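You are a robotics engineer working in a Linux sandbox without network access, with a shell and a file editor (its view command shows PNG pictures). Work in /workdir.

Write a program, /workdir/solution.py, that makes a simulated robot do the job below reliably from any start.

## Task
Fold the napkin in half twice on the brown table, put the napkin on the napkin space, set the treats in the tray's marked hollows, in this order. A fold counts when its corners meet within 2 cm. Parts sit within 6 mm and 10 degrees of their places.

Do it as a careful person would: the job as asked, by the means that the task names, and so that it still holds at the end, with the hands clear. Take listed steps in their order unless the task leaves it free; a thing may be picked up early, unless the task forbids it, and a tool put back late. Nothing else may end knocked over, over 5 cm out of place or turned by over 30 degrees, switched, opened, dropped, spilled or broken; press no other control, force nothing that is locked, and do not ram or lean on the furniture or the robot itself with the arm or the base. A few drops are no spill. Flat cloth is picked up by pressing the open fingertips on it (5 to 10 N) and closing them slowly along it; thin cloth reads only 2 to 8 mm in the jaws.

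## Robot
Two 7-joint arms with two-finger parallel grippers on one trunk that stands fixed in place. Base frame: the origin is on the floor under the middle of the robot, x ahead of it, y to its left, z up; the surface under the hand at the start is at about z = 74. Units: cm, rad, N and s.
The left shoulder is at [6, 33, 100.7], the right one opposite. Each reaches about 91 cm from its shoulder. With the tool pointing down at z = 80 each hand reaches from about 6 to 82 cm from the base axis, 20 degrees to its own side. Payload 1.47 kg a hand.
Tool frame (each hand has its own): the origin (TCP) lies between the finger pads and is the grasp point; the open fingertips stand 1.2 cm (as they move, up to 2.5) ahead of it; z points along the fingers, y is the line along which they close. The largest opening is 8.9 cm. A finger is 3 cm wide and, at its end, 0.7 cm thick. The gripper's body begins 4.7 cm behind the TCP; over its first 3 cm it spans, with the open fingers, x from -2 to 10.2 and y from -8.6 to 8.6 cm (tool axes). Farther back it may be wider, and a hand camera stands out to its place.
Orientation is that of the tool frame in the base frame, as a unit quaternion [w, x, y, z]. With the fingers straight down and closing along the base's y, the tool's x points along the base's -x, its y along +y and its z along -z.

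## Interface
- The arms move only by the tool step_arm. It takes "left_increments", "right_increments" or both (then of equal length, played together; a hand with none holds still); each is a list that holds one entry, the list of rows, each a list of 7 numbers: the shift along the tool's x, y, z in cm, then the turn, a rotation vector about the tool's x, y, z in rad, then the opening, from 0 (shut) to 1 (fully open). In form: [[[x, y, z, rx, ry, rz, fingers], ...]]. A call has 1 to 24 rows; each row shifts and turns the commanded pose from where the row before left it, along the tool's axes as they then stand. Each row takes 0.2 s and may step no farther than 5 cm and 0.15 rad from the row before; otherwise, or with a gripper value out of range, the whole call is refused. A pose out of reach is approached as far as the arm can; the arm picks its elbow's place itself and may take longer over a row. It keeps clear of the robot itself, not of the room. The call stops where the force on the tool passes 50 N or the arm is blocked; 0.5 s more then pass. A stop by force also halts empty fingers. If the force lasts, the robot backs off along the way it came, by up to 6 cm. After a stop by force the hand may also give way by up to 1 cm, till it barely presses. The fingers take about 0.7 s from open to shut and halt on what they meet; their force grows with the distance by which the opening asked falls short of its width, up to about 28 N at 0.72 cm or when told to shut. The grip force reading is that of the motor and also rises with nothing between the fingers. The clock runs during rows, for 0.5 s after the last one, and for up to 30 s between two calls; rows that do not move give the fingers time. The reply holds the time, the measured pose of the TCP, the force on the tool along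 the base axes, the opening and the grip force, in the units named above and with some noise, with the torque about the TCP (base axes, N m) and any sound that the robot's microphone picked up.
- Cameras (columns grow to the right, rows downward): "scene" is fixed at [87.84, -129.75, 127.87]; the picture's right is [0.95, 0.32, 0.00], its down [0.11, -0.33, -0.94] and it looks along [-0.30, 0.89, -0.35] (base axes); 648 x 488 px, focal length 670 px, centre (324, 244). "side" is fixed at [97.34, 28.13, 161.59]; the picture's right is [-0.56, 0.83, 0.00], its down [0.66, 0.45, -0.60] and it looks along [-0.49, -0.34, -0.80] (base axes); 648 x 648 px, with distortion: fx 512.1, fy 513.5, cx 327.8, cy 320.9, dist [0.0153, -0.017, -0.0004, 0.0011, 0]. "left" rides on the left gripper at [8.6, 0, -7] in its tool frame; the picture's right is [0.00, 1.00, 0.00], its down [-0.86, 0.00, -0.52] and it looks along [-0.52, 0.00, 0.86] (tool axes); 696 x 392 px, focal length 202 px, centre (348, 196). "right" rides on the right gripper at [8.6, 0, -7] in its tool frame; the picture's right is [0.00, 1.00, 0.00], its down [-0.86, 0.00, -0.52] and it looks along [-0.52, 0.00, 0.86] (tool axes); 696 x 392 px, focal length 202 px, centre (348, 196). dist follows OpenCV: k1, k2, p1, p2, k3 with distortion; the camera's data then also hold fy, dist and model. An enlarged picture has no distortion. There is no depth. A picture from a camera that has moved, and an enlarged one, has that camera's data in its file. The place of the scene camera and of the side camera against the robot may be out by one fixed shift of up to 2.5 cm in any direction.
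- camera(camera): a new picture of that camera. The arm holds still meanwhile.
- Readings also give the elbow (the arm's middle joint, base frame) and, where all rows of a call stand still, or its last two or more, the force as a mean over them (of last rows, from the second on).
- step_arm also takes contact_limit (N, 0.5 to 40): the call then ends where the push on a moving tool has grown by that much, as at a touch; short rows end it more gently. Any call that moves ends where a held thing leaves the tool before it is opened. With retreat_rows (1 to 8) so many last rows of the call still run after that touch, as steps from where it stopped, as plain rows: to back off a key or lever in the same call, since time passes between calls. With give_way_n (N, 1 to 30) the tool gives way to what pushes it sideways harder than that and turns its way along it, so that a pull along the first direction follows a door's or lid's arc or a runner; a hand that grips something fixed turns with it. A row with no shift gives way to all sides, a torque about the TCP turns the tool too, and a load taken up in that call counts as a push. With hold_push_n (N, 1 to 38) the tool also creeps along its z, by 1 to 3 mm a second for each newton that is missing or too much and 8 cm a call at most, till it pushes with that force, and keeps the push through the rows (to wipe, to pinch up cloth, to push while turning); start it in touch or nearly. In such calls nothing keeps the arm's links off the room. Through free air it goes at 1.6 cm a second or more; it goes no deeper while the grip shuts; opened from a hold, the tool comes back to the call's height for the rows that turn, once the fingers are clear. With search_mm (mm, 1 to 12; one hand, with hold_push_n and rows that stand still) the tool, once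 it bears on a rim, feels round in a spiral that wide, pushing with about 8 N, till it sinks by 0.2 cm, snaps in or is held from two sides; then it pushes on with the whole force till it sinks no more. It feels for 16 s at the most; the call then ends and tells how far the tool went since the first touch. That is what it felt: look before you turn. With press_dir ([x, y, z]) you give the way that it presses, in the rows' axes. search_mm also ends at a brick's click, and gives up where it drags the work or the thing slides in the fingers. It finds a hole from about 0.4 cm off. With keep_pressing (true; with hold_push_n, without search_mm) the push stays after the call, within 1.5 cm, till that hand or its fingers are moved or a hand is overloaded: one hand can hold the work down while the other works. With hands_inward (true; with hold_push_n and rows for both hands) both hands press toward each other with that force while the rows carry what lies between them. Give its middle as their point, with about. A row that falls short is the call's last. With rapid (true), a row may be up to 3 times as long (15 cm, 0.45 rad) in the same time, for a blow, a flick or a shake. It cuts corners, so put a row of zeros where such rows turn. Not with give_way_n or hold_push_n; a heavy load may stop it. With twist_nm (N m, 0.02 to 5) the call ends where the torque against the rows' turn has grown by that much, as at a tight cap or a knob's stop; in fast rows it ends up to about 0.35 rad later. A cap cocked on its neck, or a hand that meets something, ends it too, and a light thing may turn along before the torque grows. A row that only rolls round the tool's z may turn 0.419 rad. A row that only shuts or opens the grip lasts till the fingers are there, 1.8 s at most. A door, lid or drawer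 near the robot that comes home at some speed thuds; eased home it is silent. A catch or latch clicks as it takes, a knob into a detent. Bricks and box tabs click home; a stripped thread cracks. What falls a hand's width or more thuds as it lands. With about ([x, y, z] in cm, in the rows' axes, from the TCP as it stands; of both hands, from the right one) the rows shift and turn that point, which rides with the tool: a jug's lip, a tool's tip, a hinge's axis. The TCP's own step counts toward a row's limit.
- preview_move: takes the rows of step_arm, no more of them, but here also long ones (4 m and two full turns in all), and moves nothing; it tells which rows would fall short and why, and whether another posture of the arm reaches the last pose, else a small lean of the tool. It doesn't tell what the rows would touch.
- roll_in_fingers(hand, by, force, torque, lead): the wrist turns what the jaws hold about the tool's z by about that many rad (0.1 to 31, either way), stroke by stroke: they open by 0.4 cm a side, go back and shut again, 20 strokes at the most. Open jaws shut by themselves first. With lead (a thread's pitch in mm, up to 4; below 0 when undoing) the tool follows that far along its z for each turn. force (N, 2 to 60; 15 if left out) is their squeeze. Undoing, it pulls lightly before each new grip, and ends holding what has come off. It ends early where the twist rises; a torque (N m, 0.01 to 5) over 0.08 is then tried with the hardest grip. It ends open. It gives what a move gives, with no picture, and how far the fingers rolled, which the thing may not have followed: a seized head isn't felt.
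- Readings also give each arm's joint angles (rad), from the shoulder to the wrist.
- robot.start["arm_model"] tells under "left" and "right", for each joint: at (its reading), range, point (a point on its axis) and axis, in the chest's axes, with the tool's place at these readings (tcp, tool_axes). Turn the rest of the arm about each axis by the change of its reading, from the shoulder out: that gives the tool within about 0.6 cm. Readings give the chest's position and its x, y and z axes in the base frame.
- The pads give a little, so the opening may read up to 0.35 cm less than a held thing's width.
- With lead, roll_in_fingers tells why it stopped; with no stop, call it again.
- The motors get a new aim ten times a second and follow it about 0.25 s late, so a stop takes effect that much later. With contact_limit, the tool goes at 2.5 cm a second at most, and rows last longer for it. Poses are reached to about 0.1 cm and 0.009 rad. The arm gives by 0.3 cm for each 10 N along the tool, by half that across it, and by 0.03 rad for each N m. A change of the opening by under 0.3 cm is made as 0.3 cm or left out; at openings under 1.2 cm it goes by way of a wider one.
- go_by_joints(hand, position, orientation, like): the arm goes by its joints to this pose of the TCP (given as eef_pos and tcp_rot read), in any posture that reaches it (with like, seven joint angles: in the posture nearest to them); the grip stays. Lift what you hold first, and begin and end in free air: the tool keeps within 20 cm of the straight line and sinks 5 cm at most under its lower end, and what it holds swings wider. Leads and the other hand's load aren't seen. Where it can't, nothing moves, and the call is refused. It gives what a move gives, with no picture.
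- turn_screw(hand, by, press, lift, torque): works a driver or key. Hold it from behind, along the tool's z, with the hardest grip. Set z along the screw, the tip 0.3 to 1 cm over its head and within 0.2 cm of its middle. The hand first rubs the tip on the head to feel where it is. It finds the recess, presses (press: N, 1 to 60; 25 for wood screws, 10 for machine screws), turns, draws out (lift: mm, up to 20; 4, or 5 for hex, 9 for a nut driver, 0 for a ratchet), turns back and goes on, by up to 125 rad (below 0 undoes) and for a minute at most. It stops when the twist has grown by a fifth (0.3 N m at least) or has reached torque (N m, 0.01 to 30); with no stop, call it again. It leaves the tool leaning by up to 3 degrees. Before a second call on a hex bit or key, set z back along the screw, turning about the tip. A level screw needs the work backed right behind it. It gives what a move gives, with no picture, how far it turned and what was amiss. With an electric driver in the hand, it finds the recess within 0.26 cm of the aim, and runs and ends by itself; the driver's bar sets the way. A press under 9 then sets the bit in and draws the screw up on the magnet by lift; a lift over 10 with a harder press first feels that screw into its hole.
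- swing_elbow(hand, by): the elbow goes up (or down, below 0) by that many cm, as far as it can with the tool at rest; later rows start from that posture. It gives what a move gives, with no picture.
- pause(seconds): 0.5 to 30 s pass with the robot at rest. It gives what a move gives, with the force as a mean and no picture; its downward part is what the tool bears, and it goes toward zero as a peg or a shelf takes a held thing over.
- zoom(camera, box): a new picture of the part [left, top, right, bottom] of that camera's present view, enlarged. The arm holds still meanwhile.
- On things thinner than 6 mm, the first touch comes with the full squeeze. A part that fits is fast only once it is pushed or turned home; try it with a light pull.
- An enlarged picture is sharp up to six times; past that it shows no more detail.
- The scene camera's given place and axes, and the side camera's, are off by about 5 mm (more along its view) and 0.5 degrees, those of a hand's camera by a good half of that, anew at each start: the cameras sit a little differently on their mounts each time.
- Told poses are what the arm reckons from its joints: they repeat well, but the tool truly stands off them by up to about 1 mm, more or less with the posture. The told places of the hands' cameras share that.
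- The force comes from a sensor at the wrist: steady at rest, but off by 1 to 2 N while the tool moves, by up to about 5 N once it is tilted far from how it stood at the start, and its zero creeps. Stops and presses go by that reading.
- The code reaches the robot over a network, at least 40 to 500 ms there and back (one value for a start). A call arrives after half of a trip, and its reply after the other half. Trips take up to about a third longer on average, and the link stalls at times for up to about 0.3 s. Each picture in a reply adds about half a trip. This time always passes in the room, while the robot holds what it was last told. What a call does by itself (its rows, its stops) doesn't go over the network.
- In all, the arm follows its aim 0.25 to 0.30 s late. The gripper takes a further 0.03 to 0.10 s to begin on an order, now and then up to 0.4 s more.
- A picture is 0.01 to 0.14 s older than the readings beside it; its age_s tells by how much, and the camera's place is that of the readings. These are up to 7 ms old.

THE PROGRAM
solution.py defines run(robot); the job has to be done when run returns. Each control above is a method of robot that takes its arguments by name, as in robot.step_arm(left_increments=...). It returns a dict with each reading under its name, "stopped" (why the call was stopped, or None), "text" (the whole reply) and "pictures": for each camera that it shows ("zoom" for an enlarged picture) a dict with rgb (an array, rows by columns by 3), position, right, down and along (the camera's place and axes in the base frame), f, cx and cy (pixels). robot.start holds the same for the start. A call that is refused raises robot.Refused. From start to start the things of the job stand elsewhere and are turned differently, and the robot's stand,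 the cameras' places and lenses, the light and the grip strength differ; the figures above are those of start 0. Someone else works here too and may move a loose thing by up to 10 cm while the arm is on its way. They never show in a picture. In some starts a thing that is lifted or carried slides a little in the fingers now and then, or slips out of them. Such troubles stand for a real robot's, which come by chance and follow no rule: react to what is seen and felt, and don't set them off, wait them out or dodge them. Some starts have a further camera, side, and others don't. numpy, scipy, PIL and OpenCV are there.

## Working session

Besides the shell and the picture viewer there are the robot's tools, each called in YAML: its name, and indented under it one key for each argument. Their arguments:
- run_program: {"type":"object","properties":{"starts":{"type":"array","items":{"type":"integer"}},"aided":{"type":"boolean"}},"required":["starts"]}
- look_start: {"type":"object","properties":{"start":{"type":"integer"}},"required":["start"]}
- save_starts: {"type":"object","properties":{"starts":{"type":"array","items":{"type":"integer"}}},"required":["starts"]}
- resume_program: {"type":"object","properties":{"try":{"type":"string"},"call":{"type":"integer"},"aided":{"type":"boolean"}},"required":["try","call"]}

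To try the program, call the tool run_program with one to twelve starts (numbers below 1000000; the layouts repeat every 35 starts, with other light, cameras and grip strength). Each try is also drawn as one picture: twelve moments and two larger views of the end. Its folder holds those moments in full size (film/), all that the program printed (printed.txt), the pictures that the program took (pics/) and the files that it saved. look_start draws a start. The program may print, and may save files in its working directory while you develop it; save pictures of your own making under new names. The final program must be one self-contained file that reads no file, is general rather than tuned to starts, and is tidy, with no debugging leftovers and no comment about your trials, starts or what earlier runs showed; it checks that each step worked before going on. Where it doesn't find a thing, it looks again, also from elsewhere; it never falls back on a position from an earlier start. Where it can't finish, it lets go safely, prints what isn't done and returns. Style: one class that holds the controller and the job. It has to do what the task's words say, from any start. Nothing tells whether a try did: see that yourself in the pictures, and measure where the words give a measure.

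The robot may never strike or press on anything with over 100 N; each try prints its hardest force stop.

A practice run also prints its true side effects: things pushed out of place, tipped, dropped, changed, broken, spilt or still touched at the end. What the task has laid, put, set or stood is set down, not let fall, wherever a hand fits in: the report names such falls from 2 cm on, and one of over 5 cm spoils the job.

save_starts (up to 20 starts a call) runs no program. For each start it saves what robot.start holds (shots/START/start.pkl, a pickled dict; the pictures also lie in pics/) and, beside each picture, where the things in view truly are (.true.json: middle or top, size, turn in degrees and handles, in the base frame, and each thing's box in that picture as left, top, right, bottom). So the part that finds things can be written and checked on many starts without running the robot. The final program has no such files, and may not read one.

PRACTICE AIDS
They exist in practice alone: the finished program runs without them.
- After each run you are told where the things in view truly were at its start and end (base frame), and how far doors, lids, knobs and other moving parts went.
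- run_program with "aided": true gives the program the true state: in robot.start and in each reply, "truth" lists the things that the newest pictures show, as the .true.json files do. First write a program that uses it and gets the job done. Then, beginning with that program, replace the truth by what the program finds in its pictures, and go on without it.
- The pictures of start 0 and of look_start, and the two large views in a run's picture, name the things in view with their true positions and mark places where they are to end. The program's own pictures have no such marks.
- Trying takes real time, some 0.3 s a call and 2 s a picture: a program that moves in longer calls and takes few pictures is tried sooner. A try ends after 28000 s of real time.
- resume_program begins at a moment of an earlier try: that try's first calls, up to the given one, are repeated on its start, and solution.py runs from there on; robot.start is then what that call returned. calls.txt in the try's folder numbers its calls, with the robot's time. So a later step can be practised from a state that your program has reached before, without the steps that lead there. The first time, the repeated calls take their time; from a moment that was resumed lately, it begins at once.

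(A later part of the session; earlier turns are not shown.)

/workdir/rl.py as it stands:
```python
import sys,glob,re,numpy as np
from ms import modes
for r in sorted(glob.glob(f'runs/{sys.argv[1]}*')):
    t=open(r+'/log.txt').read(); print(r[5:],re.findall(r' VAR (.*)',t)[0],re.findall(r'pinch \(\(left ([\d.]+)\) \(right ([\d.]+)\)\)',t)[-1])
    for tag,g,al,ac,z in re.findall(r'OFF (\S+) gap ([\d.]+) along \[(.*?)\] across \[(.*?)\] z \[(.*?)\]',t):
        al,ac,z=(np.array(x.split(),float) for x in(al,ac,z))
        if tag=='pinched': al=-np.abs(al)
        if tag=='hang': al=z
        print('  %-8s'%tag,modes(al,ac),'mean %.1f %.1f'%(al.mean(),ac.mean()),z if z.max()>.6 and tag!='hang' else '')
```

```bash
cd /workdir && sed -n 300,310p src/a_head.py; cat src/b_motion.py src/d_napkin_vision.py src/i_job.py; sed -n 1,20p src/g_cloth.py; cat exp/devbase.py
```

```text
    contact = at(centre, floor + min(treat.level, treat.grip + 1.5))
    return contact + axes[:, 2] * (floor + treat.grip + lowest - contact[2]) / axes[2, 2], axes


def clearance(position, axes, opening, obstacles):
    local = ((obstacles - position) @ axes)[:, None]
    low, high = in_hand_boxes(opening).transpose(1, 0, 2)
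    return np.linalg.norm(np.maximum(np.maximum(low - local, local - high), 0), axis=2).min(initial=99)


class TreatTrayJob:
    def __init__(self, robot):
        self.robot = robot
        self.now = robot.start
        self.chest = np.array(robot.start['chest position'], float)
        self.opening = {h: min(FULL_OPENING, robot.start[h + '_grip_width']) for h in HANDS}
        self.mount = {h: np.zeros(6) for h in HANDS}
        self.tray = None  # middle, bearing
        self.napkin = None  # middle, bearing, size; its creases lie ahead and to the right
        self.bounds = None  # lowest and highest corner of the area that is known to be table
        self.treats, self.seated = {}, set()

    # ---------------------------------------------------------------- arms

    def call(self, control, **arguments):
        reply = getattr(self.robot, control)(**arguments)
        if 'left_eef_pos' in reply:
            self.now = reply
        return reply

    def pose(self, hand):
        w, x, y, z = self.now[hand + '_tcp_rot']
        return np.array(self.now[hand + '_eef_pos'], float), Rotation.from_quat([x, y, z, w]).as_matrix()

    def width(self, hand):
        return self.now[hand + '_grip_width']

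    def shoulder(self, hand):
        return self.chest + self.robot.start['arm_model'][hand]['point'][0]

    def outward(self, hand, point):
        return bearing(point - self.shoulder(hand))

    def spare_reach(self, hand, position, axes):
        """Length left in the arm at this pose, below zero when it is out of reach."""
        span = position - 24.7 * axes[:, 2] - self.shoulder(hand)
        along = span @ axes[:, 2]
        return 64.9 - np.hypot(along, np.sqrt(span @ span - along ** 2) - 7.6)

    def strain(self, hand, position, axes):
        """By how much a pose is too far from the shoulder, or too near to it or to the rest of the robot."""
        wrist, spare = position - 24.7 * axes[:, 2], self.spare_reach(hand, position, axes)
        other = apart(wrist, self.shoulder(HANDS[hand == 'left']))
        return max(1 - spare, (spare - 42) / 2, (22 - other) / 4,
                   (self.chest[0] + 17 - wrist[0]) / 4 * (abs(wrist[1]) < 33), 0)

    def posture(self, hand, position, axes):
        """Joint angles for a pose, with the elbow up and the wrist far from its limits."""
        model = self.robot.start['arm_model'][hand]
        points, directions = np.array(model['point']) + self.chest, np.array(model['axis'], float)
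        low, high = np.array(model['range']).T
        angles = REST_POSTURE.copy()
        for step in range(80):
            rotation, shift, joints = np.eye(3), np.zeros(3), []
            for point, axis, change in zip(points, directions, angles - model['at']):
                joints.append((rotation @ point + shift, rotation @ axis))
                local = turn(axis, np.degrees(change))
                shift, rotation = shift + rotation @ (point - local @ point), rotation @ local
            tcp = rotation @ (self.chest + model['tcp']) + shift
            twist = Rotation.from_matrix(axes @ np.array(model['tool_axes']) @ rotation.T).as_rotvec()
            error = np.r_[(position - tcp) / 30, twist]
            if step >= 40 and np.linalg.norm(error) < 2e-3:
                break
            jacobian = np.array([np.r_[np.cross(a, tcp - p) / 30, a] for p, a in joints]).T
            inverse = jacobian.T @ np.linalg.inv(jacobian @ jacobian.T + 1e-3 * np.eye(6))
            change = inverse @ error
            if step < 40:
                change += 0.3 * (np.eye(7) - inverse @ jacobian) @ (REST_POSTURE - angles)
            angles = np.clip(angles + change / max(1, np.abs(change).max() / 0.4), low + 0.08, high - 0.08)
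        return angles

    def follow(self, waypoints, step=4.0, **options):
        """Move through waypoints {hand: (position, axes, opening or None)}; True if the last was reached."""
        last = {h: self.pose(h) for h in waypoints[0]}
        rows = {h: [] for h in last}
        for waypoint in waypoints:
            twists = {h: Rotation.from_matrix(last[h][1].T @ waypoint[h][1]).as_rotvec() for h in last}
            count = int(np.ceil(max(max(np.linalg.norm(waypoint[h][0] - last[h][0]) / step,
                                        np.linalg.norm(twists[h]) / 0.14, 0.5) for h in last)))
            for hand, (position, axes, opening) in waypoint.items():
                if opening is not None:
                    self.opening[hand] = opening
                shift, frame = (position - last[hand][0]) / count, last[hand][1]
                for _ in range(count):
                    row = np.r_[frame.T @ shift, twists[hand] / count, self.opening[hand] / FULL_OPENING]
                    rows[hand].append(row.tolist())
                    frame = frame @ Rotation.from_rotvec(twists[hand] / count).as_matrix()
                last[hand] = position, axes
        for first in range(0, len(rows[hand]), 24):
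            increments = {h + '_increments': [rows[h][first:first + 24]] for h in rows}
            if self.call('step_arm', **increments, **options)['stopped']:
                return False
        return all(self.is_at(h, *last[h]) for h in last)

    def is_at(self, hand, position, axes):
        here, frame = self.pose(hand)
        return np.linalg.norm(here - position) < 0.6 and Rotation.from_matrix(frame.T @ axes).magnitude() < 0.05

    def move(self, hand, position, axes=None, opening=None, **options):
        axes = self.pose(hand)[1] if axes is None else axes
        return self.follow([{hand: (position, axes, opening)}], **options)

    def set_opening(self, hand, openings):
        position, axes = self.pose(hand)
        self.follow([{hand: (position, axes, opening)} for opening in openings])

    def aloft(self, hand, position, axes):
        """A place above all things on the table, over this one or as near to that as the arm reaches."""
        high = at(position, max(position[2], TABLE + 20))
        return high - 1.2 * max(0, 1 - self.spare_reach(hand, high, axes)) * heading(self.outward(hand, high))

    def travel(self, hand, position, axes, opening=None):
        """Bring an empty hand to a pose in free air, in a good posture."""
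        if self.pose(hand)[0][2] < TABLE + 19:
            self.move(hand, self.aloft(hand, *self.pose(hand)))
        high = self.aloft(hand, position, axes)
        x, y, z, w = Rotation.from_matrix(axes).as_quat().tolist()
        try:
            self.call('go_by_joints', hand=hand, position=high.tolist(), orientation=[w, x, y, z],
                      like=self.posture(hand, high, axes).tolist())
        except self.robot.Refused:
            self.move(hand, high, axes)
        if opening is None and self.is_at(hand, position, axes):
            return True
        return self.follow([{hand: (high, axes, opening)}, {hand: (position, axes, None)}])

    def park(self, hand):
        side = 1 if hand == 'left' else -1
        self.travel(hand, self.shoulder(hand) + [36, 14 * side, 10], pointing_down(20 * side), FULL_OPENING)

    # ------------------------------------------------------ seeing the napkin

    def find_napkin(self, picture, size, near, radius, angles):
        """Middle and bearing of the napkin's top layer of this size, on the level of near, or None."""
        along, across = (np.arange(-side / 2 - 1, side / 2 + 1.1, 0.4) for side in size)
        template = plaid(along - (NAPKIN - size[0]) / 2, across + (NAPKIN - size[1]) / 2)
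        template[np.abs(along) > size[0] / 2] = template[:, np.abs(across) > size[1] / 2] = 0.2
        fits = []
        for angle in angles:
            view, places = self.top_view(picture, near, angle, np.divide(size, 2) + 1 + radius, 2.5)
            score, index = best_match(redness(view), template)
            fits.append((score, place_of(places, index), angle))
        score, middle, angle = max(fits, key=lambda fit: fit[0])
        self.note('napkin', size, score, middle, angle)
        return (middle, angle) if score > (0.4 if size == SQUARE else 0.5) else None

    def stray_cloth(self, picture, middle, angle, size):
        """Area of the red cloth that shows more than a fold's tolerance outside the top layer."""
        view, places = self.top_view(picture, middle, angle, np.divide(size, 2) + 3, 5)
        red, beyond = redness(view), outside(places, middle, angle, size)
        limit = (np.nanpercentile(red[beyond < 0], 75) + np.nanmedian(red[beyond > 2])) / 2
        return np.sum(red[beyond > 2] > limit) / 25

    def crossing(self, picture, near, angle, slack=1.3):
        """The crossing of two bands that lies near a place, on that place's level, or None."""
        steps = np.arange(-2, 2.01, 0.1)
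        view, places = self.top_view(picture, near, angle, (2 + slack,) * 2, 10)
        score, index = best_match(redness(view), plaid(steps, steps))
        found = place_of(places, index)
        whole = not np.isnan(view[tuple(slice(max(0, round(i) - 18), round(i) + 19) for i in index)]).any()
        return found if score > 0.7 and whole and np.abs(index / 10 - 2 - slack).max() < slack - 0.05 else None

    def calibrate(self, hand, pictures, middle, angle):
        """Find how a hand's camera truly sits on its mount, from several views of the plaid."""
        grid = np.array([middle + PITCH * (i * heading(angle) + k * heading(angle + 90))
                         for i in range(-2, 3) for k in range(-2, 3)])
        sightings = []
        for picture in pictures:
            found = [self.crossing(picture, place, angle) for place in grid]
            seen = [n for n, place in enumerate(found) if place is not None]
            if len(seen) >= 6:
                sightings.append((picture, seen, self.pixels(picture, [found[n] for n in seen])))

        def residuals(values):
            mount, offsets = values[:6] * MOUNT_ERROR, values[6:].reshape(-1, 3)
            parts = [values[:6], (offsets / [20, 20, 0.05]).ravel()]
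            for picture, seen, pixels in sightings:
                weight = np.linalg.norm(picture['position'] - middle) / picture['f'] / 0.03
                parts.append((self.pixels(picture, (grid + offsets)[seen], mount) - pixels).ravel() * weight)
            return np.concatenate(parts)

        fit = optimize.least_squares(residuals, np.zeros(6 + grid.size), method='lm')
        fit = optimize.least_squares(residuals, fit.x, loss='soft_l1', x_scale='jac', max_nfev=30)
        if len(sightings) < 3 or np.median(np.abs(fit.fun)) > 2 or np.abs(fit.x[:6]).max() > 5:
            return False
        self.mount[hand] = fit.x[:6] * MOUNT_ERROR
        return True

    # ------------------------------------------------------------------- job

    def withdraw(self, hand):
        """Set down whatever a hand still holds, and take it clear of the table."""
        if 0.05 < self.width(hand) and self.opening[hand] < self.width(hand) and self.now[hand + '_finger_force'] > 1.5:
            self.move(hand, at(self.pose(hand)[0], TABLE + 3), step=0.5, contact_limit=5)
            self.set_opening(hand, np.linspace(self.width(hand), min(self.width(hand) + 3, FULL_OPENING), 5))
        self.park(hand)

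    def work(self):
        steps = {'look round': self.survey,
                 'fold the napkin in half': lambda: self.fold(FIRST_FOLD),
                 'fold it in half again': lambda: self.fold(SECOND_FOLD),
                 'put it on the napkin space': self.move_napkin,
                 'set the treats in their hollows': self.set_treats}
        for number, step in enumerate(steps.values()):
            try:
                step()
            except (Failed, self.robot.Refused) as trouble:
                print(f"{trouble}. Not done: {'; '.join(list(steps)[number:])}.")
                break
        else:
            print('The napkin lies folded on its space and all treats sit in their hollows.')
        for hand in HANDS:
            self.withdraw(hand)

    def note(self, *a):
        pass


def run(robot):
    TreatTrayJob(robot).work()
    # ---------------------------------------------------------------- napkin

    def see_napkin(self):
        """Look where the napkin lies, and that it lies as neatly as it should; gives its middle and bearing."""
        near, angle, size = self.napkin
        for farther, swing in (0, 0), (10, 40), (16, -40):
            view = self.look('right', near, 0.4 * size[0] + 12 + farther, 0.5 * size[0] + 24 + farther, swing)
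            for radius in 12, 3:  # in a wide search, a ridge can make the plaid fit a square off
                found = self.find_napkin(view, size, near, radius, angle + np.arange(-30, 31, 2.))
                self.note('stray', found and self.stray_cloth(view, *found, size))
                if found and (size == OPEN or self.stray_cloth(view, *found, size) < 3):
                    self.napkin = *found, size
                    self.note_treats(view, found[0])
                    return found
        raise Failed('I do not see the napkin lie flat with its corners together')

    def hindrance(self, waypoints, patches, things):
        """How badly these poses, and these patches (middle, bearing, size) of cloth, fit the arms and the things."""
        total = sum(max(0, 1.3 - outside(things, *patch).min(initial=99)) for patch in patches)
        for waypoint in waypoints:

import pickle,time,traceback,os,re
np.set_printoptions(precision=2,suppress=True,linewidth=200,legacy='1.25')
def fmt(x):
    if isinstance(x,(float,np.floating)): return '%.2f'%x
    if isinstance(x,(tuple,list)): return '('+' '.join(map(fmt,x))+')'
    return str(x).replace('\n',' | ')
TN=dict(milk='small milk bottle',pie='mince pie',orange='small orange',apple='small apple',carrot='carrot',tray='wooden treat tray',napkin='napkin')
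class Dev(TreatTrayJob):
    def __init__(s,robot):
        super().__init__(robot); s.T={}; s.t0=time.time(); s.sheet=[]; s.start_no=int(re.search(r'start(\d+)',os.getcwd()).group(1)); s.eat(robot.start); s.n=0
    def eat(s,r):
        for t in r.get('truth') or []:
            k={v:k for k,v in TN.items()}.get(t['name'])
            if k: s.T[k]=t
    def note(s,*a):
        with open('log.txt','a') as f: print('%d|%.0f'%(s.n,s.now['time_s']),*map(fmt,a),file=f)
    def call(s,c,**k):
        s.n+=1
        try: r=super().call(c,**k)
        except s.robot.Refused as e: s.note('REFUSED',c,str(e)[:200]); raise
        s.eat(r)
        if r.get('stopped') and 'contact_limit' not in k: s.note('STOPPED',c,r['stopped'],r['text'][:200])
        if c=='zoom' and k['camera'] in HANDS:
            with open('cams.txt','a') as f: print(s.n,k['camera'],*s.mount[k['camera']],file=f)
        return r
    def follow(s,w,*a,**k):
        ok=super().follow(w,*a,**k)
        if not ok and not s.now['stopped']: s.note('SHORT',{h:(s.pose(h)[0]-w[-1][h][0]).round(1) for h in w[-1]},s.now['text'][:200])
        return ok
    def snapshot(s,tag,c,rad=24,cam='scene'):
        P=s.robot.start['pictures'][cam]; H,W=P['rgb'].shape[:2]
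        v=np.array(c,float)-P['position']; z=v@P['along']; u=P['cx']+P['f']*(v@P['right'])/z; w=P['cy']+P['f']*(v@P['down'])/z
        a=P['f']*rad/z; b=a*.75
        r=s.call('zoom',camera=cam,box=[int(np.clip(u-a,0,W-20)),int(np.clip(w-b,0,H-20)),int(np.clip(u+a,20,W)),int(np.clip(w+b,20,H))])
        im=cv2.resize(r['pictures']['zoom']['rgb'][...,::-1],(400,300),interpolation=cv2.INTER_AREA)
        cv2.putText(im,tag,(4,16),0,.55,(255,255,0),2); s.sheet.append(im)
        ims=s.sheet+[im*0]*(-len(s.sheet)%4)
        cv2.imwrite('sheet.png',np.vstack([np.hstack(ims[i:i+4]) for i in range(0,len(ims),4)]))
    def report_treats(s):
        out=[]
        if 'tray' not in s.T: return ''
        for n in WANTED:
            t=s.T[n]; h=placed(TREATS[n].hollow,np.array(s.T['tray']['centre']),s.tray[1])
            out.append('%s %.2f z%.1f t%s'%(n[:3],apart(t['centre'],h),t['centre'][2],t['tilt']))
        return ' '.join(out)
def guarded(f):
    def run(robot):
        j=Dev(robot)
        try: f(j)
        except Exception as e:
            j.note(traceback.format_exc()); print('EXC',repr(e)[:100])
    return run
class Dev(Dev):
    def cloth(s,tag,rad=16,c=None):
        m,a,size=s.napkin; s.snapshot(tag,m if c is None else c,rad)
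        t=s.T.get('napkin')
        if not t: return
        c=np.array(t['own_corners']); B=np.c_[heading(a),heading(a+90),UP]; k=(c-m)@B
        if size==STRIP: s.gap=max(np.linalg.norm(c[0]-c[3]),np.linalg.norm(c[1]-c[2]))
        else: s.gap=max(np.linalg.norm(p-q) for p in c for q in c)
        s.note('CLOTH',tag,'gap',s.gap,'along',k[:,0].round(1),'across',k[:,1].round(1),'z',c[:,2],'top',t['top_z'],'open',t['lies_open'],'ctr',((np.array(t['centre'])-m)@B).round(1),'at',m,a)
        s.gaps=getattr(s,'gaps',[])+['%s %.1f'%(tag,s.gap)]
    def see_napkin(s):
        before=s.napkin
        try: return super().see_napkin()
        finally:
            s.note('expected-off',(s.napkin[0]-before[0])@np.c_[heading(before[1]),heading(before[1]+90)],s.napkin[1]-before[1])
            s.cloth({OPEN:'open',STRIP:'strip',SQUARE:'square' if s.napkin[0][2]<74.5 else 'tray'}[s.napkin[2]],20 if s.napkin[2]!=SQUARE else 13)
    def lead(s,hold,steps):
        super().lead(hold,steps); s.note('led',[s.width(h) for h in hold.splay],'real %.0f'%(time.time()-s.t0))
        if len(steps)==10:
            s.snapshot('hang',steps[-1][0]-7*UP,18); t=s.T.get('napkin'); a=steps[-1][1]
            if t: s.note('HANG',((np.array(t['own_corners'])-steps[-1][0])@np.c_[heading(a),heading(a+90),UP]).T.round(1).tolist())
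    def pinch(s,fold,poses):
        super().pinch(fold,poses); s.ws=getattr(s,'ws',[])+[s.width(h) for h in poses]
```

```bash
cd /workdir && cat ms.py; cat exp/iron.py; cat exp/relay.py | head -60; cat cs.py
```

```text
import sys,glob,re,numpy as np
np.set_printoptions(precision=2,suppress=True,linewidth=220,floatmode='fixed',sign=' ')
M=np.array([[.5,-.5,-.5,.5],[1,0,0,-1],[0,1,-1,0]])
def modes(al,ac): return np.r_[M@al,M@ac]
def load(p):
  out=[]
  for r in sorted(glob.glob(f'runs/{p}*')):
    t=open(r+'/log.txt').read(); S=[]
    for tag,g,al,ac,z,top,a in re.findall(r'CLOTH (\S+) gap ([\d.]+) along \[(.*?)\] across \[(.*?)\] z \[(.*?)\] top (\S+) .*? at \[.*?\] (\S+)',t):
        al,ac=(np.array(x.split(),float) for x in(al,ac))
        S.append((tag,float(g),modes(al,ac),float(top),float(a),al,ac))
    sq=[s for s in S if s[0]=='square']; tr=[s for s in S if s[0]=='tray']; st=[s for s in S if s[0]=='strip']
    if sq and tr and len(re.findall(' pinch ',t))==2: out.append(dict(r=r[5:],var=re.findall(r' VAR (.*)',t)[0],strip=st[-1],sq=sq[0],slid=sq[-1],tray=tr[0],end=tr[-1],nip='nip' in ' '.join(re.findall(r' scoop .*',t)),w=re.findall(r' scoop (\S+)',t)[-1]))
  return out
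if __name__=='__main__':
  print('modes: along U-L,0-3,1-2 | across U-L,0-3,1-2')
  A=[]
  for p in sys.argv[1:]:
    D=[d for d in load(p) if not d['nip']]; A+=D
    for d in D: print(d['r'][9:],'%-10s'%d['var'][:10],'sq %.1f'%d['sq'][1],d['sq'][2],'top %.1f'%d['sq'][3],'| drag',d['tray'][2]-d['slid'][2],'top %.1f>%.1f'%(d['slid'][3],d['tray'][3]),'turn %.0f'%(d['tray'][4]-d['slid'][4]),d['w'],'end %.1f'%d['end'][1])
    X=np.array([d['tray'][2]-d['slid'][2] for d in D]); print(p,'drag mean',X.mean(0),'sd',X.std(0))
  for k in 'sq','slid','tray','end':
    X=np.array([d[k][2] for d in A]); print(k,'mean',X.mean(0),'sd',X.std(0),'gap %.2f'%np.mean([d[k][1] for d in A]))
class Dev(Dev):
    def make_way(s): pass
    def corners(s,c=None):
        s.call('zoom',camera='scene',box=[0,0,648,488]); return np.array(s.T['napkin']['own_corners'])
    def offs(s,tag,tip,a):
        c=s.corners(); k=(c-at(tip,74))@np.c_[heading(a),heading(a+90),UP]
        s.note('OFF',tag,'gap',max(np.linalg.norm(p-q) for p in c for q in c),'along',k[:,0].round(2),'across',k[:,1].round(2),'z',k[:,2].round(1),'top',s.T['napkin']['top_z'])
    def lay(s,hold,stages):
        if s.napkin[2]!=STRIP: return super().lay(hold,stages)
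        carried,sinking=stages; end,d,lean=sinking[-1]
        l,r=(p+tip_ahead(0)*a[:,2] for p,a in map(s.pose,HANDS))
        s.offs('pinched',(l+r)/2,bearing(r-l)-90+360*(bearing(r-l)<90))
        s.lead(hold,carried); s.lead(hold,sinking); s.offs('base',end,d)
        s.follow([s.reaching(hold,*step) for step in leaving(end,d,lean)])
    def shift_napkin(s,place,direction):
        if place[2]<74.5: super().shift_napkin(place,direction)
    def iron(s,tag,local,line,openings,force):
        m,a,_=s.napkin; side=a+line+90; out=s.outward('right',m)
        ax=pointing_down(out+wrap(side-out,180)); p=at(placed(local,m,a),m[2]+tip_ahead(openings[0])+.7)
        s.follow([{'right':(p+3.5*UP,ax,openings[0])},{'right':(p,ax,None)}],step=2.5)
        s.press(['right'],np.array(openings),force); s.rise(['right'],4); s.offs(tag,m,a)
@guarded
def run(j):
    k=j.start_no//35%2; j.note('VAR','PS'[k]); F2=SECOND_FOLD._replace(hold=SECOND_FOLD.hold._replace(skew=3))
    j.setup(); j.fold(FIRST_FOLD); j.fold(F2)
    try: j.move_napkin()
    except Failed as e: print(e)
    j.snapshot('tray',j.napkin[0],13); j.offs('tray',*j.napkin[:2])
    j.travel('right',j.napkin[0]+12*UP,pointing_down(j.outward('right',j.napkin[0])))
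    if k:
        for i,(l,a) in enumerate([((2,5.3),0),((2,-4.5),0),((2,0),0),((-5.3,-2),90),((0,-2),90),((-3,5.3),0)]):
            j.iron('S%d'%i,l,a,np.r_[[1.5]*4,np.linspace(1.5,8.6,12),8.6],6)
    else:
        for i,(l,a) in enumerate([((4,1.3),90),((4,-1.3),90),((4,3.8),90),((-1.3,-4),0),((1.3,-4),0),((-3.8,-4),0)]):
            j.iron('P%d'%i,l,a,[8.]*10,10)
    j.rise(['right'],10); j.snapshot('end',j.napkin[0],13)
    print(*j.gaps,'real %.0f'%(time.time()-j.t0))
class Dev(Dev):
    def make_way(s): pass
    def corners(s,c=None):
        s.call('zoom',camera='scene',box=[0,0,648,488]); return np.array(s.T['napkin']['own_corners'])
    def way(s,hold,tip,toward,lean,v,share):
        w={}
        for hand,sg in ('left',-1),('right',1):
            h=hold._replace(skew=hold.skew+v.get('A',0))
            t=tip+v.get('C',0)*(share-1)*heading(toward+90)+sg*v.get('D',0)*min(1,3*(1-share))*UP
            w[hand]=on_crease(h,t,toward+v.get('E',0)*min(1,2*(1-share)),lean+sg*v.get('B',0))[hand]
        return w
    def go(s,route):
        for _ in range(3):
            if s.follow(route,step=2.2): break
            here=s.pose('right')[0]; route=route[np.argmin([np.linalg.norm(w['right'][0]-here) for w in route]):]
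    def hands(s,tip):
        for h in HANDS: s.shoot(h,tip,22)
    def lay(s,hold,stages):
        if s.napkin[2]!=STRIP: return super().lay(hold,stages)
        carried,sinking=stages; end,d,lean=sinking[-1]; hang=carried[-1]
        l,r=(p+tip_ahead(0)*a[:,2] for p,a in map(s.pose,HANDS))
        s.offs('pinched',(l+r)/2,bearing(r-l)-90+360*(bearing(r-l)<90)); s.hands((l+r)/2)
        s.lead(hold,carried); s.offs('hang',hang[0],d); s.lead(hold,sinking); s.offs('base',end,d); s.hands(end-7*heading(d))
        for v in s.variants:
            up=[(end-b*heading(d)+z*UP,d,25) for b,z in ((1,4),(4,9),(9,13))]+[hang]
            s.go([s.way(hold,*st,v if i>1 else {},0) for i,st in enumerate(up)])
            s.go([s.way(hold,*st,v,(i+1)/len(sinking)) for i,st in enumerate(sinking)])
            s.offs(''.join('%s%+d'%kv for kv in v.items()),end,d)
        s.follow([s.reaching(hold,*step) for step in leaving(end,d,lean)])
        s.offs('free',end,d)
AMP=dict(A=12,B=12,C=4,D=1,E=15)
@guarded
def run(j):
    k=j.start_no//35%12; pair=['AB','BC','CA','EA','BE','DC','BA','ED','AD','CB','AE','DB'][k]
    sg=1 if k%2 else -1
    j.variants=[{c:x*sg*AMP[c]} for c in pair for x in (1,-1)]; j.note('VAR',pair)
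    j.setup(); j.fold(FIRST_FOLD); j.fold(SECOND_FOLD); print(pair,*j.gaps,'real %.0f'%(time.time()-j.t0))
import sys,glob,re,numpy as np
np.set_printoptions(precision=1,suppress=True,linewidth=220,floatmode='fixed',sign=' ')
for p in sys.argv[1:]:
  for r in sorted(glob.glob(f'runs/{p}*')):
    t=open(r+'/log.txt').read(); st=int(r.split('start')[1])
    print(r[5:],'L%d'%(st%35),re.findall(r' VAR (.*)',t)[0][:20],['/'.join(w) for w in re.findall(r'pinch \(\(left ([\d.]+)\) \(right ([\d.]+)\)\)',t)],re.findall(r' scoop (.*)',t),[x for x in re.findall(r' plan (\S+ \[.*\])',t) if float(x.split()[0])>1],t.count('STOPPED'),t.count('SHORT'))
    last=None
    for tag,g,al,ac,z,top,ctr in re.findall(r'CLOTH (\S+) gap ([\d.]+) along \[(.*?)\] across \[(.*?)\] z \[(.*?)\] top (\S+) .*? ctr \[(.*?)\]',t):
        al,ac,z,ctr=(np.array(x.split(),float) for x in(al,ac,z,ctr))
        if tag=='strip': print('  strip',np.array([al[0]-al[3],al[1]-al[2],ac[0]-ac[3],ac[1]-ac[2]]),'z%.1f'%z.max())
        if tag in('square','tray'):
            v=np.r_[al-al.mean(),ac-ac.mean()]
            if last is None or np.abs(v-last).max()>.15: print('  %-6s %.1f'%(tag,float(g)),v[:4],v[4:],'mean',np.array([al.mean(),ac.mean()]),'ctr',ctr[:2],'top',top[:4])
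            last=v
```

```bash
cd /workdir && python rl.py 070 2>&1 | grep -E "start|pinched|base|hang" | head -60; python ms.py 064 065 066 067 068 2>&1 | tail -70
```

```text
070_start3780 AB ('0.23', '0.21')
  pinched  [ 1.65 -0.40 -0.30 -0.25 -0.20  0.10] mean -12.1 7.7 
  hang     [ 1.10 -1.40 -0.40 -0.30 -0.80  0.40] mean 2.0 7.3 
  base     [-0.05 -0.80 -1.10 -0.30 -0.60 -0.20] mean -11.7 7.8 
070_start3819 BC ('0.32', '0.24')
  pinched  [ 1.20  0.00  0.00  0.10 -0.40  0.00] mean -12.0 7.7 
  hang     [ 1.45 -0.40 -0.10  0.25 -0.30  0.60] mean 2.4 7.6 
  base     [ 0.20  0.00  0.00  0.05  0.00  0.90] mean -11.3 7.6 
070_start3855 CA ('0.25', '0.22')
  pinched  [ 1.00 -0.20  0.00 -0.70 -0.30  0.10] mean -12.1 7.6 
  hang     [ 1.50 -0.70 -0.30 -0.15 -0.60  0.10] mean 2.4 7.6 
  base     [-0.15  0.00 -0.30 -0.30 -0.20 -0.40] mean -11.6 7.6 
070_start3892 EA ('0.28', '0.28')
  pinched  [ 1.10  0.10 -0.10 -0.35 -0.20 -0.10] mean -12.1 7.7 
  hang     [ 1.30 -0.20  0.00  0.05 -0.30 -0.40] mean 2.1 7.2 
  base     [ 0.35  0.30 -0.20 -0.30 -0.10 -0.30] mean -11.8 7.7 
070_start3953 BE ('0.24', '0.21')
  pinched  [ 0.30 -0.30 -0.10 -0.60  0.00  0.40] mean -11.7 8.4 
  hang     [ 0.75 -0.60 -0.10 -0.25  0.10  1.00] mean 2.4 7.9 
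  base     [-0.50 -0.10 -0.30 -0.30  0.20  0.00] mean -11.5 8.0 
070_start3989 DC ('0.28', '0.24')
  pinched  [ 0.75 -0.20 -0.10 -0.90 -0.20  0.20] mean -12.1 7.8 
  hang     [ 0.60 -0.90 -0.90 -0.60 -0.40 -0.20] mean 2.5 8.1 
  base     [-0.20 -0.40 -1.00 -0.55 -0.30 -0.40] mean -11.8 7.8 
070_start3990 BA ('0.26', '0.19')
  pinched  [ 0.40 -0.10  0.30 -0.70 -0.70  0.50] mean -11.8 7.9 
  hang     [ 0.65 -0.40  0.10 -0.20 -0.70  1.30] mean 2.4 7.5 
  base     [-0.35 -0.10 -0.40 -0.55 -0.60  0.70] mean -11.6 7.7 
070_start4029 ED ('0.28', '0.20')
  pinched  [ 1.45 -0.10  0.00  0.15 -0.40  0.30] mean -12.1 7.6 
  hang     [ 1.45 -0.40 -0.10  0.25 -0.60  0.10] mean 2.3 7.7 
  base     [-0.20  0.10 -0.10 -0.25 -0.50  0.40] mean -11.6 7.8 
070_start4065 AD ('0.19', '0.27')
  pinched  [ 1.50  0.40 -0.40 -0.15  0.30  0.20] mean -11.6 9.2 
  hang     [ 1.40  0.00 -0.80 -0.35  0.20  0.50] mean 2.6 8.9 
  base     [ 0.40  0.60 -1.20 -0.05  0.50 -0.20] mean -11.4 8.7 
070_start4102 CB ('0.33', '0.35')
  pinched  [ 0.80 -0.30 -0.10 -0.25 -0.30  0.20] mean -11.8 7.8 
  hang     [ 0.85 -0.70 -0.20 -0.50 -0.50 -0.10] mean 2.2 7.8 
  base     [ 0.35 -0.50 -0.20 -0.45 -0.40 -0.30] mean -12.0 7.5 
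070_start4163 AE ('0.33', '0.24')
  pinched  [ 1.10  0.30  0.10 -0.45  0.00  0.10] mean -11.8 8.1 
  hang     [ 1.20 -0.10  0.30  0.50 -0.10  1.50] mean 2.5 7.8 
  base     [-0.30  0.20  0.00  0.00  0.10  1.10] mean -11.4 7.9 
070_start4199 DB ('0.27', '0.20')
  pinched  [ 0.10  0.10 -0.10 -1.15  0.00 -0.10] mean -11.8 8.0 
  hang     [ 0.60 -0.30 -0.10 -0.70 -0.20 -0.20] mean 2.0 8.0 
  base     [-0.35 -0.10 -0.60 -0.90 -0.30 -0.70] mean -11.6 7.5 
modes: along U-L,0-3,1-2 | across U-L,0-3,1-2
2310 X 2.50     sq 0.8 [-0.30 -0.20 -0.60  0.35  0.00 -0.50] top 76.8 | drag [ 0.00 -0.20  0.20  0.35  0.10  0.80] top 76.6>76.2 turn 0 0.29 end 1.1
2314 X 2.50     sq 1.4 [-0.15  0.00 -0.50 -0.90  0.50 -0.30] top 76.2 | drag [ 0.55  0.00  1.10  0.90 -0.20  1.40] top 76.3>76.3 turn 0 0.20 end 1.6
2317 X 2.50     sq 0.8 [ 0.10 -0.30 -0.50 -0.15 -0.10 -0.20] top 75.9 | drag [-0.15  0.20  0.10  0.15  0.40  0.30] top 76.1>76.5 turn 0 0.22 end 0.6
2354 X 5        sq 3.0 [ 0.25 -0.20 -0.70  2.15  0.90  0.80] top 76.2 | drag [ 0.25  0.10  0.20 -0.05  0.40  0.30] top 75.6>77.6 turn 0 0.24 end 2.4
2358 X 5        sq 0.9 [ 0.20 -0.40 -0.40  0.45  0.00 -0.30] top 76.0 | drag [-0.05  0.30  0.40  0.35  0.30  0.60] top 75.8>76.6 turn 0 0.23 end 0.9
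2362 X 5        sq 0.9 [-0.60  0.20  0.00  0.10  0.30  0.70] top 76.2 | drag [ 0.45  0.00  0.70  0.85 -0.10  0.60] top 75.4>76.9 turn 0 0.33 end 1.2
2384 Y 0        sq 1.6 [-0.80 -0.50 -0.50 -0.90 -0.40  0.20] top 76.8 | drag [ 0.60 -0.30  0.70  0.70 -0.10  0.70] top 76.8>76.6 turn 0 0.26 end 1.1
2387 Y 0        sq 1.7 [-1.30 -0.60 -0.20 -0.10 -0.10 -0.30] top 76.0 | drag [ 0.05  0.00  0.30  0.00  0.20  0.00] top 76.0>76.5 turn 0 0.24 end 1.6
2389 Y 0        sq 3.6 [-2.15 -0.40 -2.30 -0.70  0.50 -0.90] top 76.4 | drag [ 1.65  0.00  1.90  1.40 -0.10  1.90] top 76.4>77.1 turn 0 0.23 end 1.7
2393 Y 0        sq 2.2 [-1.35 -0.40 -0.30 -1.10 -0.10 -0.30] top 76.4 | drag [ 0.50 -0.00  0.80  0.55  0.20  0.50] top 76.4>76.6 turn 0 0.20 end 1.4
2397 Y 0        sq 1.7 [-0.90  0.00 -0.60 -0.55  0.50 -0.60] top 76.1 | drag [ 0.55  0.10  1.00  0.75 -0.10  1.00] top 76.1>76.4 turn 0 0.24 end 0.7
064 drag mean [ 0.40  0.02  0.67  0.54  0.09  0.74] sd [ 0.47  0.16  0.50  0.42  0.21  0.51]
2417 2          sq 1.1 [ 0.40 -0.20 -0.20  0.55 -0.10 -0.40] top 75.6 | drag [-0.15  0.10  0.20  0.60  0.10  0.50] top 75.7>76.3 turn -2 0.23 end 1.0
2421 6          sq 0.7 [-0.05  0.00 -0.70  0.30  0.00  0.20] top 76.3 | drag [ 0.10  0.10  0.30  0.05  0.20  0.30] top 75.7>76.3 turn -2 0.20 end 0.8
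2424 9          sq 1.1 [-0.45 -0.60 -0.30  0.05  0.00 -0.10] top 75.8 | drag [ 0.30  0.10  0.10  0.40  0.10  0.50] top 75.8>76.4 turn 0 0.24 end 1.3
2425 10         sq 1.0 [-0.30 -0.40 -0.20  0.25 -0.10 -0.20] top 75.4 | drag [ 0.15 -0.10  0.60  0.30  0.00  0.80] top 75.4>76.4 turn 4 0.27 end 1.8
2426 11         sq 0.6 [ 0.05  0.20 -0.10  0.20  0.20 -0.40] top 77.2 | drag [-0.05  0.40  0.50  0.20  0.00  0.40] top 77.5>78.0 turn 0 0.25 end 1.0
2427 12         sq 1.8 [-0.10 -0.60 -0.80  1.20  0.20  0.40] top 76.3 | drag [ 0.40 -0.00  0.40  0.70 -0.00  0.60] top 75.6>76.5 turn -2 0.20 end 2.6
2430 15         sq 1.5 [-0.50  0.00 -0.20  1.35  0.00  0.10] top 76.5 | drag [-0.40 -0.10  0.70  0.05  0.10  0.40] top 75.7>76.6 turn -4 0.21 end 1.8
2439 24         sq 0.9 [ 0.00 -0.60 -0.60  0.05 -0.10 -0.60] top 76.3 | drag [ 0.45 -0.20  0.50  0.95  0.10  1.20] top 75.9>76.7 turn -2 0.36 end 1.8
2441 26         sq 0.7 [-0.40 -0.10 -0.10 -0.45 -0.20 -0.10] top 76.2 | drag [-0.15  0.10  0.60  0.45  0.00  0.50] top 76.3>77.0 turn -2 0.29 end 0.7
2442 27         sq 0.9 [-0.45 -0.10  0.20  0.30 -0.40  0.20] top 76.6 | drag [ 0.25  0.10  0.40  0.40  0.20  0.60] top 76.6>77.4 turn 0 0.28 end 1.5
065 drag mean [ 0.09  0.05  0.43  0.41  0.08  0.58] sd [ 0.26  0.16  0.18  0.27  0.07  0.24]
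2520 2.00 0.28  sq 1.0 [ 0.45 -0.20  0.10  0.45 -0.30  0.20] top 75.6 | drag [ 0.00  0.30 -0.10  0.05  0.20  0.30] top 75.8>76.5 turn -4 0.18 end 1.5
2533 2.00 0.28  sq 0.6 [-0.30 -0.50 -0.10  0.15  0.10  0.00] top 76.1 | drag [-0.75  0.00  0.30  0.15  0.20  0.30] top 75.8>76.6 turn -0 0.23 end 1.4
2559 3.40 0.28  sq 1.0 [ 0.15 -0.30 -0.80 -0.40  0.20 -0.60] top 76.5 | drag [-0.15 -0.10  0.20 -0.00 -0.10  0.10] top 75.9>76.6 turn -4 0.36 end 1.0
2577 3.40 0.28  sq 1.6 [-0.95 -0.20  0.50 -0.80 -0.20 -0.20] top 76.0 | drag [-0.35  0.00  0.70  0.15  0.20  0.70] top 76.4>76.7 turn -4 0.20 end 2.1
2597 2.00 0.42  sq 0.9 [-0.40  0.10 -0.50 -0.15  0.70 -0.20] top 75.5 | drag [ 0.05 -0.10  0.20  0.40 -0.10  0.30] top 76.1>76.9 turn -2 0.25 end 1.1
2602 2.00 0.42  sq 1.2 [-0.60 -0.40  0.00 -0.65 -0.40 -0.10] top 76.6 | drag [-0.25  0.40  0.70 -0.35  0.30  0.60] top 76.9>76.6 turn -2 0.24 end 1.8
2618 2.00 0.42  sq 1.5 [-0.20 -0.50 -1.30  0.10  0.10 -0.90] top 76.7 | drag [ 0.20  0.60  0.60  0.15  0.40  0.30] top 76.8>77.2 turn 2 0.24 end 0.9
2628 3.40 0.42  sq 1.3 [ 0.00 -0.50 -0.50  0.75 -0.10 -0.80] top 76.2 | drag [ 0.15 -0.30  0.40  0.35 -0.10  1.00] top 76.7>77.3 turn -8 0.37 end 1.4
2649 3.40 0.42  sq 0.6 [-0.40  0.00 -0.40  0.10  0.00  0.00] top 76.1 | drag [-0.10  0.10  0.30  0.05 -0.10  0.00] top 75.8>76.6 turn -6 0.23 end 0.6
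2654 3.40 0.42  sq 0.9 [-0.35 -0.40 -0.50 -0.30  0.40 -0.60] top 76.8 | drag [ 0.10 -0.00  0.60  0.45  0.00  0.70] top 77.7>78.2 turn -4 0.22 end 0.8
066 drag mean [-0.11  0.09  0.39  0.14  0.09  0.43] sd [ 0.27  0.25  0.25  0.22  0.18  0.29]
2660 scoop      sq 1.5 [ 0.15  0.30 -0.40 -0.25  0.10  0.00] top 76.3 | drag [ 0.30  0.30  0.70  0.40  0.10  0.70] top 75.6>76.3 turn -6 0.20 end 1.4
2664 scoop      sq 1.7 [ 0.20 -1.20 -1.20  0.10 -0.60 -1.00] top 76.9 | drag [ 0.10 -0.20  0.40  0.15  0.30  0.60] top 76.8>77.8 turn -8 0.21 end 1.6
2669 scoop      sq 1.0 [-0.55 -0.10  0.20 -0.35  0.10  0.00] top 76.2 | drag [ 0.65 -0.70  0.80  0.95 -0.60  0.50] top 75.7>76.7 turn -6 0.20 end 1.8
2681 scoop      sq 0.7 [-0.15 -0.30 -0.60  0.30 -0.30 -0.30] top 76.2 | drag [ 0.05  0.10  0.20 -0.05  0.10  0.20] top 75.6>76.6 turn -4 0.25 end 0.5
2682 scoop      sq 0.8 [-0.20  0.30 -0.30  0.35  0.70  0.20] top 77.2 | drag [-0.30 -0.10  0.10 -0.05  0.00  0.10] top 76.6>77.0 turn -6 0.27 end 0.7
067 drag mean [ 0.16 -0.12  0.44  0.28 -0.02  0.42] sd [ 0.31  0.34  0.27  0.37  0.31  0.23]
2736 6          sq 0.5 [-0.20 -0.20 -0.40 -0.15  0.30  0.00] top 76.2 | drag [ 0.00  0.10  0.50  0.10  0.40  0.40] top 75.5>76.3 turn -8 0.24 end 0.7
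2738 8          sq 1.2 [ 0.20 -0.80 -0.60 -0.05 -0.50 -0.60] top 76.8 | drag [ 0.25  0.60  0.50  0.60  0.10  0.90] top 76.3>77.1 turn -10 0.20 end 1.2
2740 10         sq 0.8 [-0.15 -0.70 -0.60  0.20 -0.10 -0.70] top 76.6 | drag [-0.15  0.30  0.40 -0.15  0.20  0.50] top 76.5>76.6 turn -2 0.24 end 0.4
2742 12         sq 1.0 [-0.60 -0.50  0.10 -0.40 -0.10 -0.10] top 76.2 | drag [ 0.90 -0.10  0.50  0.80 -0.40  0.20] top 75.8>76.9 turn -4 0.20 end 1.1
2748 18         sq 1.5 [ 0.30  0.00 -0.40  1.10  0.00 -0.60] top 76.0 | drag [ 0.15  0.10  0.60  0.45  1.00  0.70] top 75.5>77.2 turn -12 0.20 end 2.1
2750 20         sq 0.9 [-0.15 -0.20 -0.70 -0.05  0.30 -0.60] top 75.9 | drag [-0.60  0.40  0.60  0.20  0.50  0.70] top 75.7>76.6 turn -4 0.21 end 0.9
2754 24         sq 1.3 [-0.85  0.10  0.80  0.05 -0.10  0.00] top 76.0 | drag [ 0.55  0.10  0.60  1.15  0.20 -0.10] top 75.7>78.4 turn 2 0.21 end 1.6
2755 25         sq 1.2 [-0.65 -0.70  0.40 -0.10 -0.20 -0.20] top 76.7 | drag [ 0.20  0.00  0.60  0.15  0.20  0.70] top 76.2>76.6 turn -6 0.32 end 1.3
2756 26         sq 1.2 [-0.20 -0.80 -0.20 -0.65 -0.20 -0.30] top 77.1 | drag [ 0.25  0.00  0.10  0.30  0.10  0.10] top 76.0>76.5 turn -10 0.24 end 1.0
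2757 27         sq 1.2 [-0.10 -0.40 -0.40  0.95  0.30 -0.20] top 76.2 | drag [-0.00  0.20  0.00 -0.15  0.10 -0.00] top 75.6>76.9 turn -6 0.19 end 1.3
2760 30         sq 1.2 [ 0.45 -0.60 -0.50  0.35 -0.20 -0.50] top 75.9 | drag [ 0.10 -0.40  1.00  0.25 -0.20  0.90] top 75.8>76.7 turn -8 0.21 end 1.3
068 drag mean [ 0.15  0.12  0.49  0.34  0.20  0.45] sd [ 0.36  0.25  0.25  0.38  0.35  0.34]
sq mean [-0.30 -0.30 -0.38  0.07  0.03 -0.23] sd [ 0.50  0.31  0.48  0.62  0.32  0.39] gap 1.21
slid mean [-0.24 -0.36 -0.45  0.09 -0.03 -0.23] sd [ 0.55  0.30  0.59  0.64  0.33  0.41] gap 1.28
tray mean [-0.10 -0.31  0.05  0.44  0.07  0.31] sd [ 0.47  0.39  0.55  0.61  0.37  0.39] gap 1.27
end mean [-0.10 -0.32  0.02  0.45  0.06  0.31] sd [ 0.46  0.38  0.54  0.61  0.35  0.41] gap 1.28
```

```bash
cd /workdir && ls runs/069_start33 runs/069_start3507; cat aimreg.py | head -40; grep -E "plan|pinch|mark|CLOTH|STOPPED|SHORT|led" runs/068_start2748/log.txt | cut -c1-260 | head -30
```

```text
runs/069_start33:
calls.txt
film
film.png
pics
printed.txt
solution.py

runs/069_start3507:
calls.txt
film
film.png
pics
printed.txt
solution.py
import pickle,numpy as np
R=pickle.load(open('aimck.pkl','rb'))
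F={}
def f(n,g): F[n]=np.array([g(r) for r in R],float)
f('LminusR',lambda r:np.mean(np.subtract(r['d']['leftline'],r['d']['rightline'])[1:]))
f('aimdiff',lambda r:r['d']['left'][0]-r['d']['right'][0])
f('aim-tru diff',lambda r:(r['d']['left'][0]-r['tru']['left'])-(r['d']['right'][0]-r['tru']['right']))
f('Lslant',lambda r:r['d']['leftline'][0]-r['d']['left'][0])
f('Rslant',lambda r:r['d']['rightline'][0]-r['d']['rightline'][3])
f('ang',lambda r:r['ang'])
f('Racross',lambda r:r['d']['right'][1]); f('Lacross',lambda r:r['d']['left'][1])
f('s03al',lambda r:r['st'][0][0]-r['st'][0][3]); f('s12al',lambda r:r['st'][0][1]-r['st'][0][2])
f('s03ac',lambda r:r['st'][1][0]-r['st'][1][3]); f('s12ac',lambda r:r['st'][1][1]-r['st'][1][2])
f('lean',lambda r:min(r['plan'][3],26)); f('dir',lambda r:r['plan'][2]); f('turn',lambda r:r['plan'][2]-r['a']); f('a',lambda r:r['a']); f('top',lambda r:r['top']); f('x',lambda r:r['plan'][0]); f('y',lambda r:r['plan'][1])
Y=np.array([r['md'] for r in R])
for n,x in F.items():
    print('%-13s sd %.2f'%(n,x.std()),' '.join('%5.2f'%np.corrcoef(x,Y[:,k])[0,1] for k in range(6)),'slope3 %.2f'%np.polyfit(x,Y[:,3],1)[0])
print(Y.mean(0),Y.std(0))
41|77 plan 1.28 [ 45.39  30.15 115.17  17.98] 96
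46|86 mark left ([39.32 42.33 74.  ] [-0.27 -0.74  0.  ])
47|86 mark right ([45.79 18.09 74.  ] [-0.43 -0.25  0.  ])
49|97 pinch ((left 0.17) (right 0.17))
60|119 CLOTH strip gap 0.44 along [-15.8  16.   15.9 -16.1] across [7.9 7.5 7.9 7.8] z [74.  74.  74.1 74. ] top 75.80 open 0.49 ctr [-0.   0.5  0.2] at [47.69 25.13 74.  ] 205.17
60|119 plan 0.30 [ 49.05  14.77 199.11  21.34] 152
65|131 mark left ([47.24 26.58 74.  ] [0.23 0.   0.  ])
66|131 mark right ([49.87 20.77 74.  ] [ 0.14 -0.02  0.  ])
69|145 pinch ((left 0.29) (right 0.23))
70|150 SHORT {'left': array([-0.1,  0.1, -0.3]), 'right': array([ 0. , -0.2, -0.8])} time_s: 150.2 | left_eef_pos: [65.03, 26.45, 90.22] | left_tcp_rot: [0.207, 0.581, 0.778, 0.118] | left_ft_force: [0.0, -0.5, -0.2] | left_torque: [0.02, -0.03, -0.03] | left_
80|168 CLOTH square gap 1.50 along [-8.  -8.5 -8.1 -8. ] across [8.  6.6 7.2 8. ] z [74. 74. 74. 74.] top 76.00 open 0.23 ctr [-0.5  0.5  0.4] at [52.59 15.65 74.  ] 195.11
97|204 CLOTH square gap 1.68 along [-7.9 -8.5 -8.1 -7.8] across [7.9 6.6 7.2 8.1] z [74.  74.  74.  74.1] top 75.50 open 0.23 ctr [-0.6  0.4  0.3] at [33.97 22.4  74.  ] 274.85
107|224 CLOTH tray gap 2.10 along [-7.8 -8.3 -8.5 -7.8] across [8.4 6.5 6.4 7.6] z [74.8 74.9 74.8 75. ] top 77.20 open 0.22 ctr [-0.6  0.6  0.1] at [37.24 -9.63 75.  ] 262.85
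116|238 CLOTH tray gap 2.14 along [-7.8 -8.4 -8.1 -7.8] across [8.4 6.3 6.4 7.7] z [74.8 74.9 74.8 75. ] top 76.90 open 0.22 ctr [-0.7  0.6  0.1] at [36.73 -9.7  75.  ] 274.85
239|429 CLOTH end gap 2.14 along [-7.8 -8.4 -8.1 -7.8] across [8.4 6.3 6.4 7.8] z [74.8 74.9 74.8 75. ] top 76.90 open 0.22 ctr [-0.7  0.6  0.1] at [36.73 -9.7  75.  ] 274.85
```

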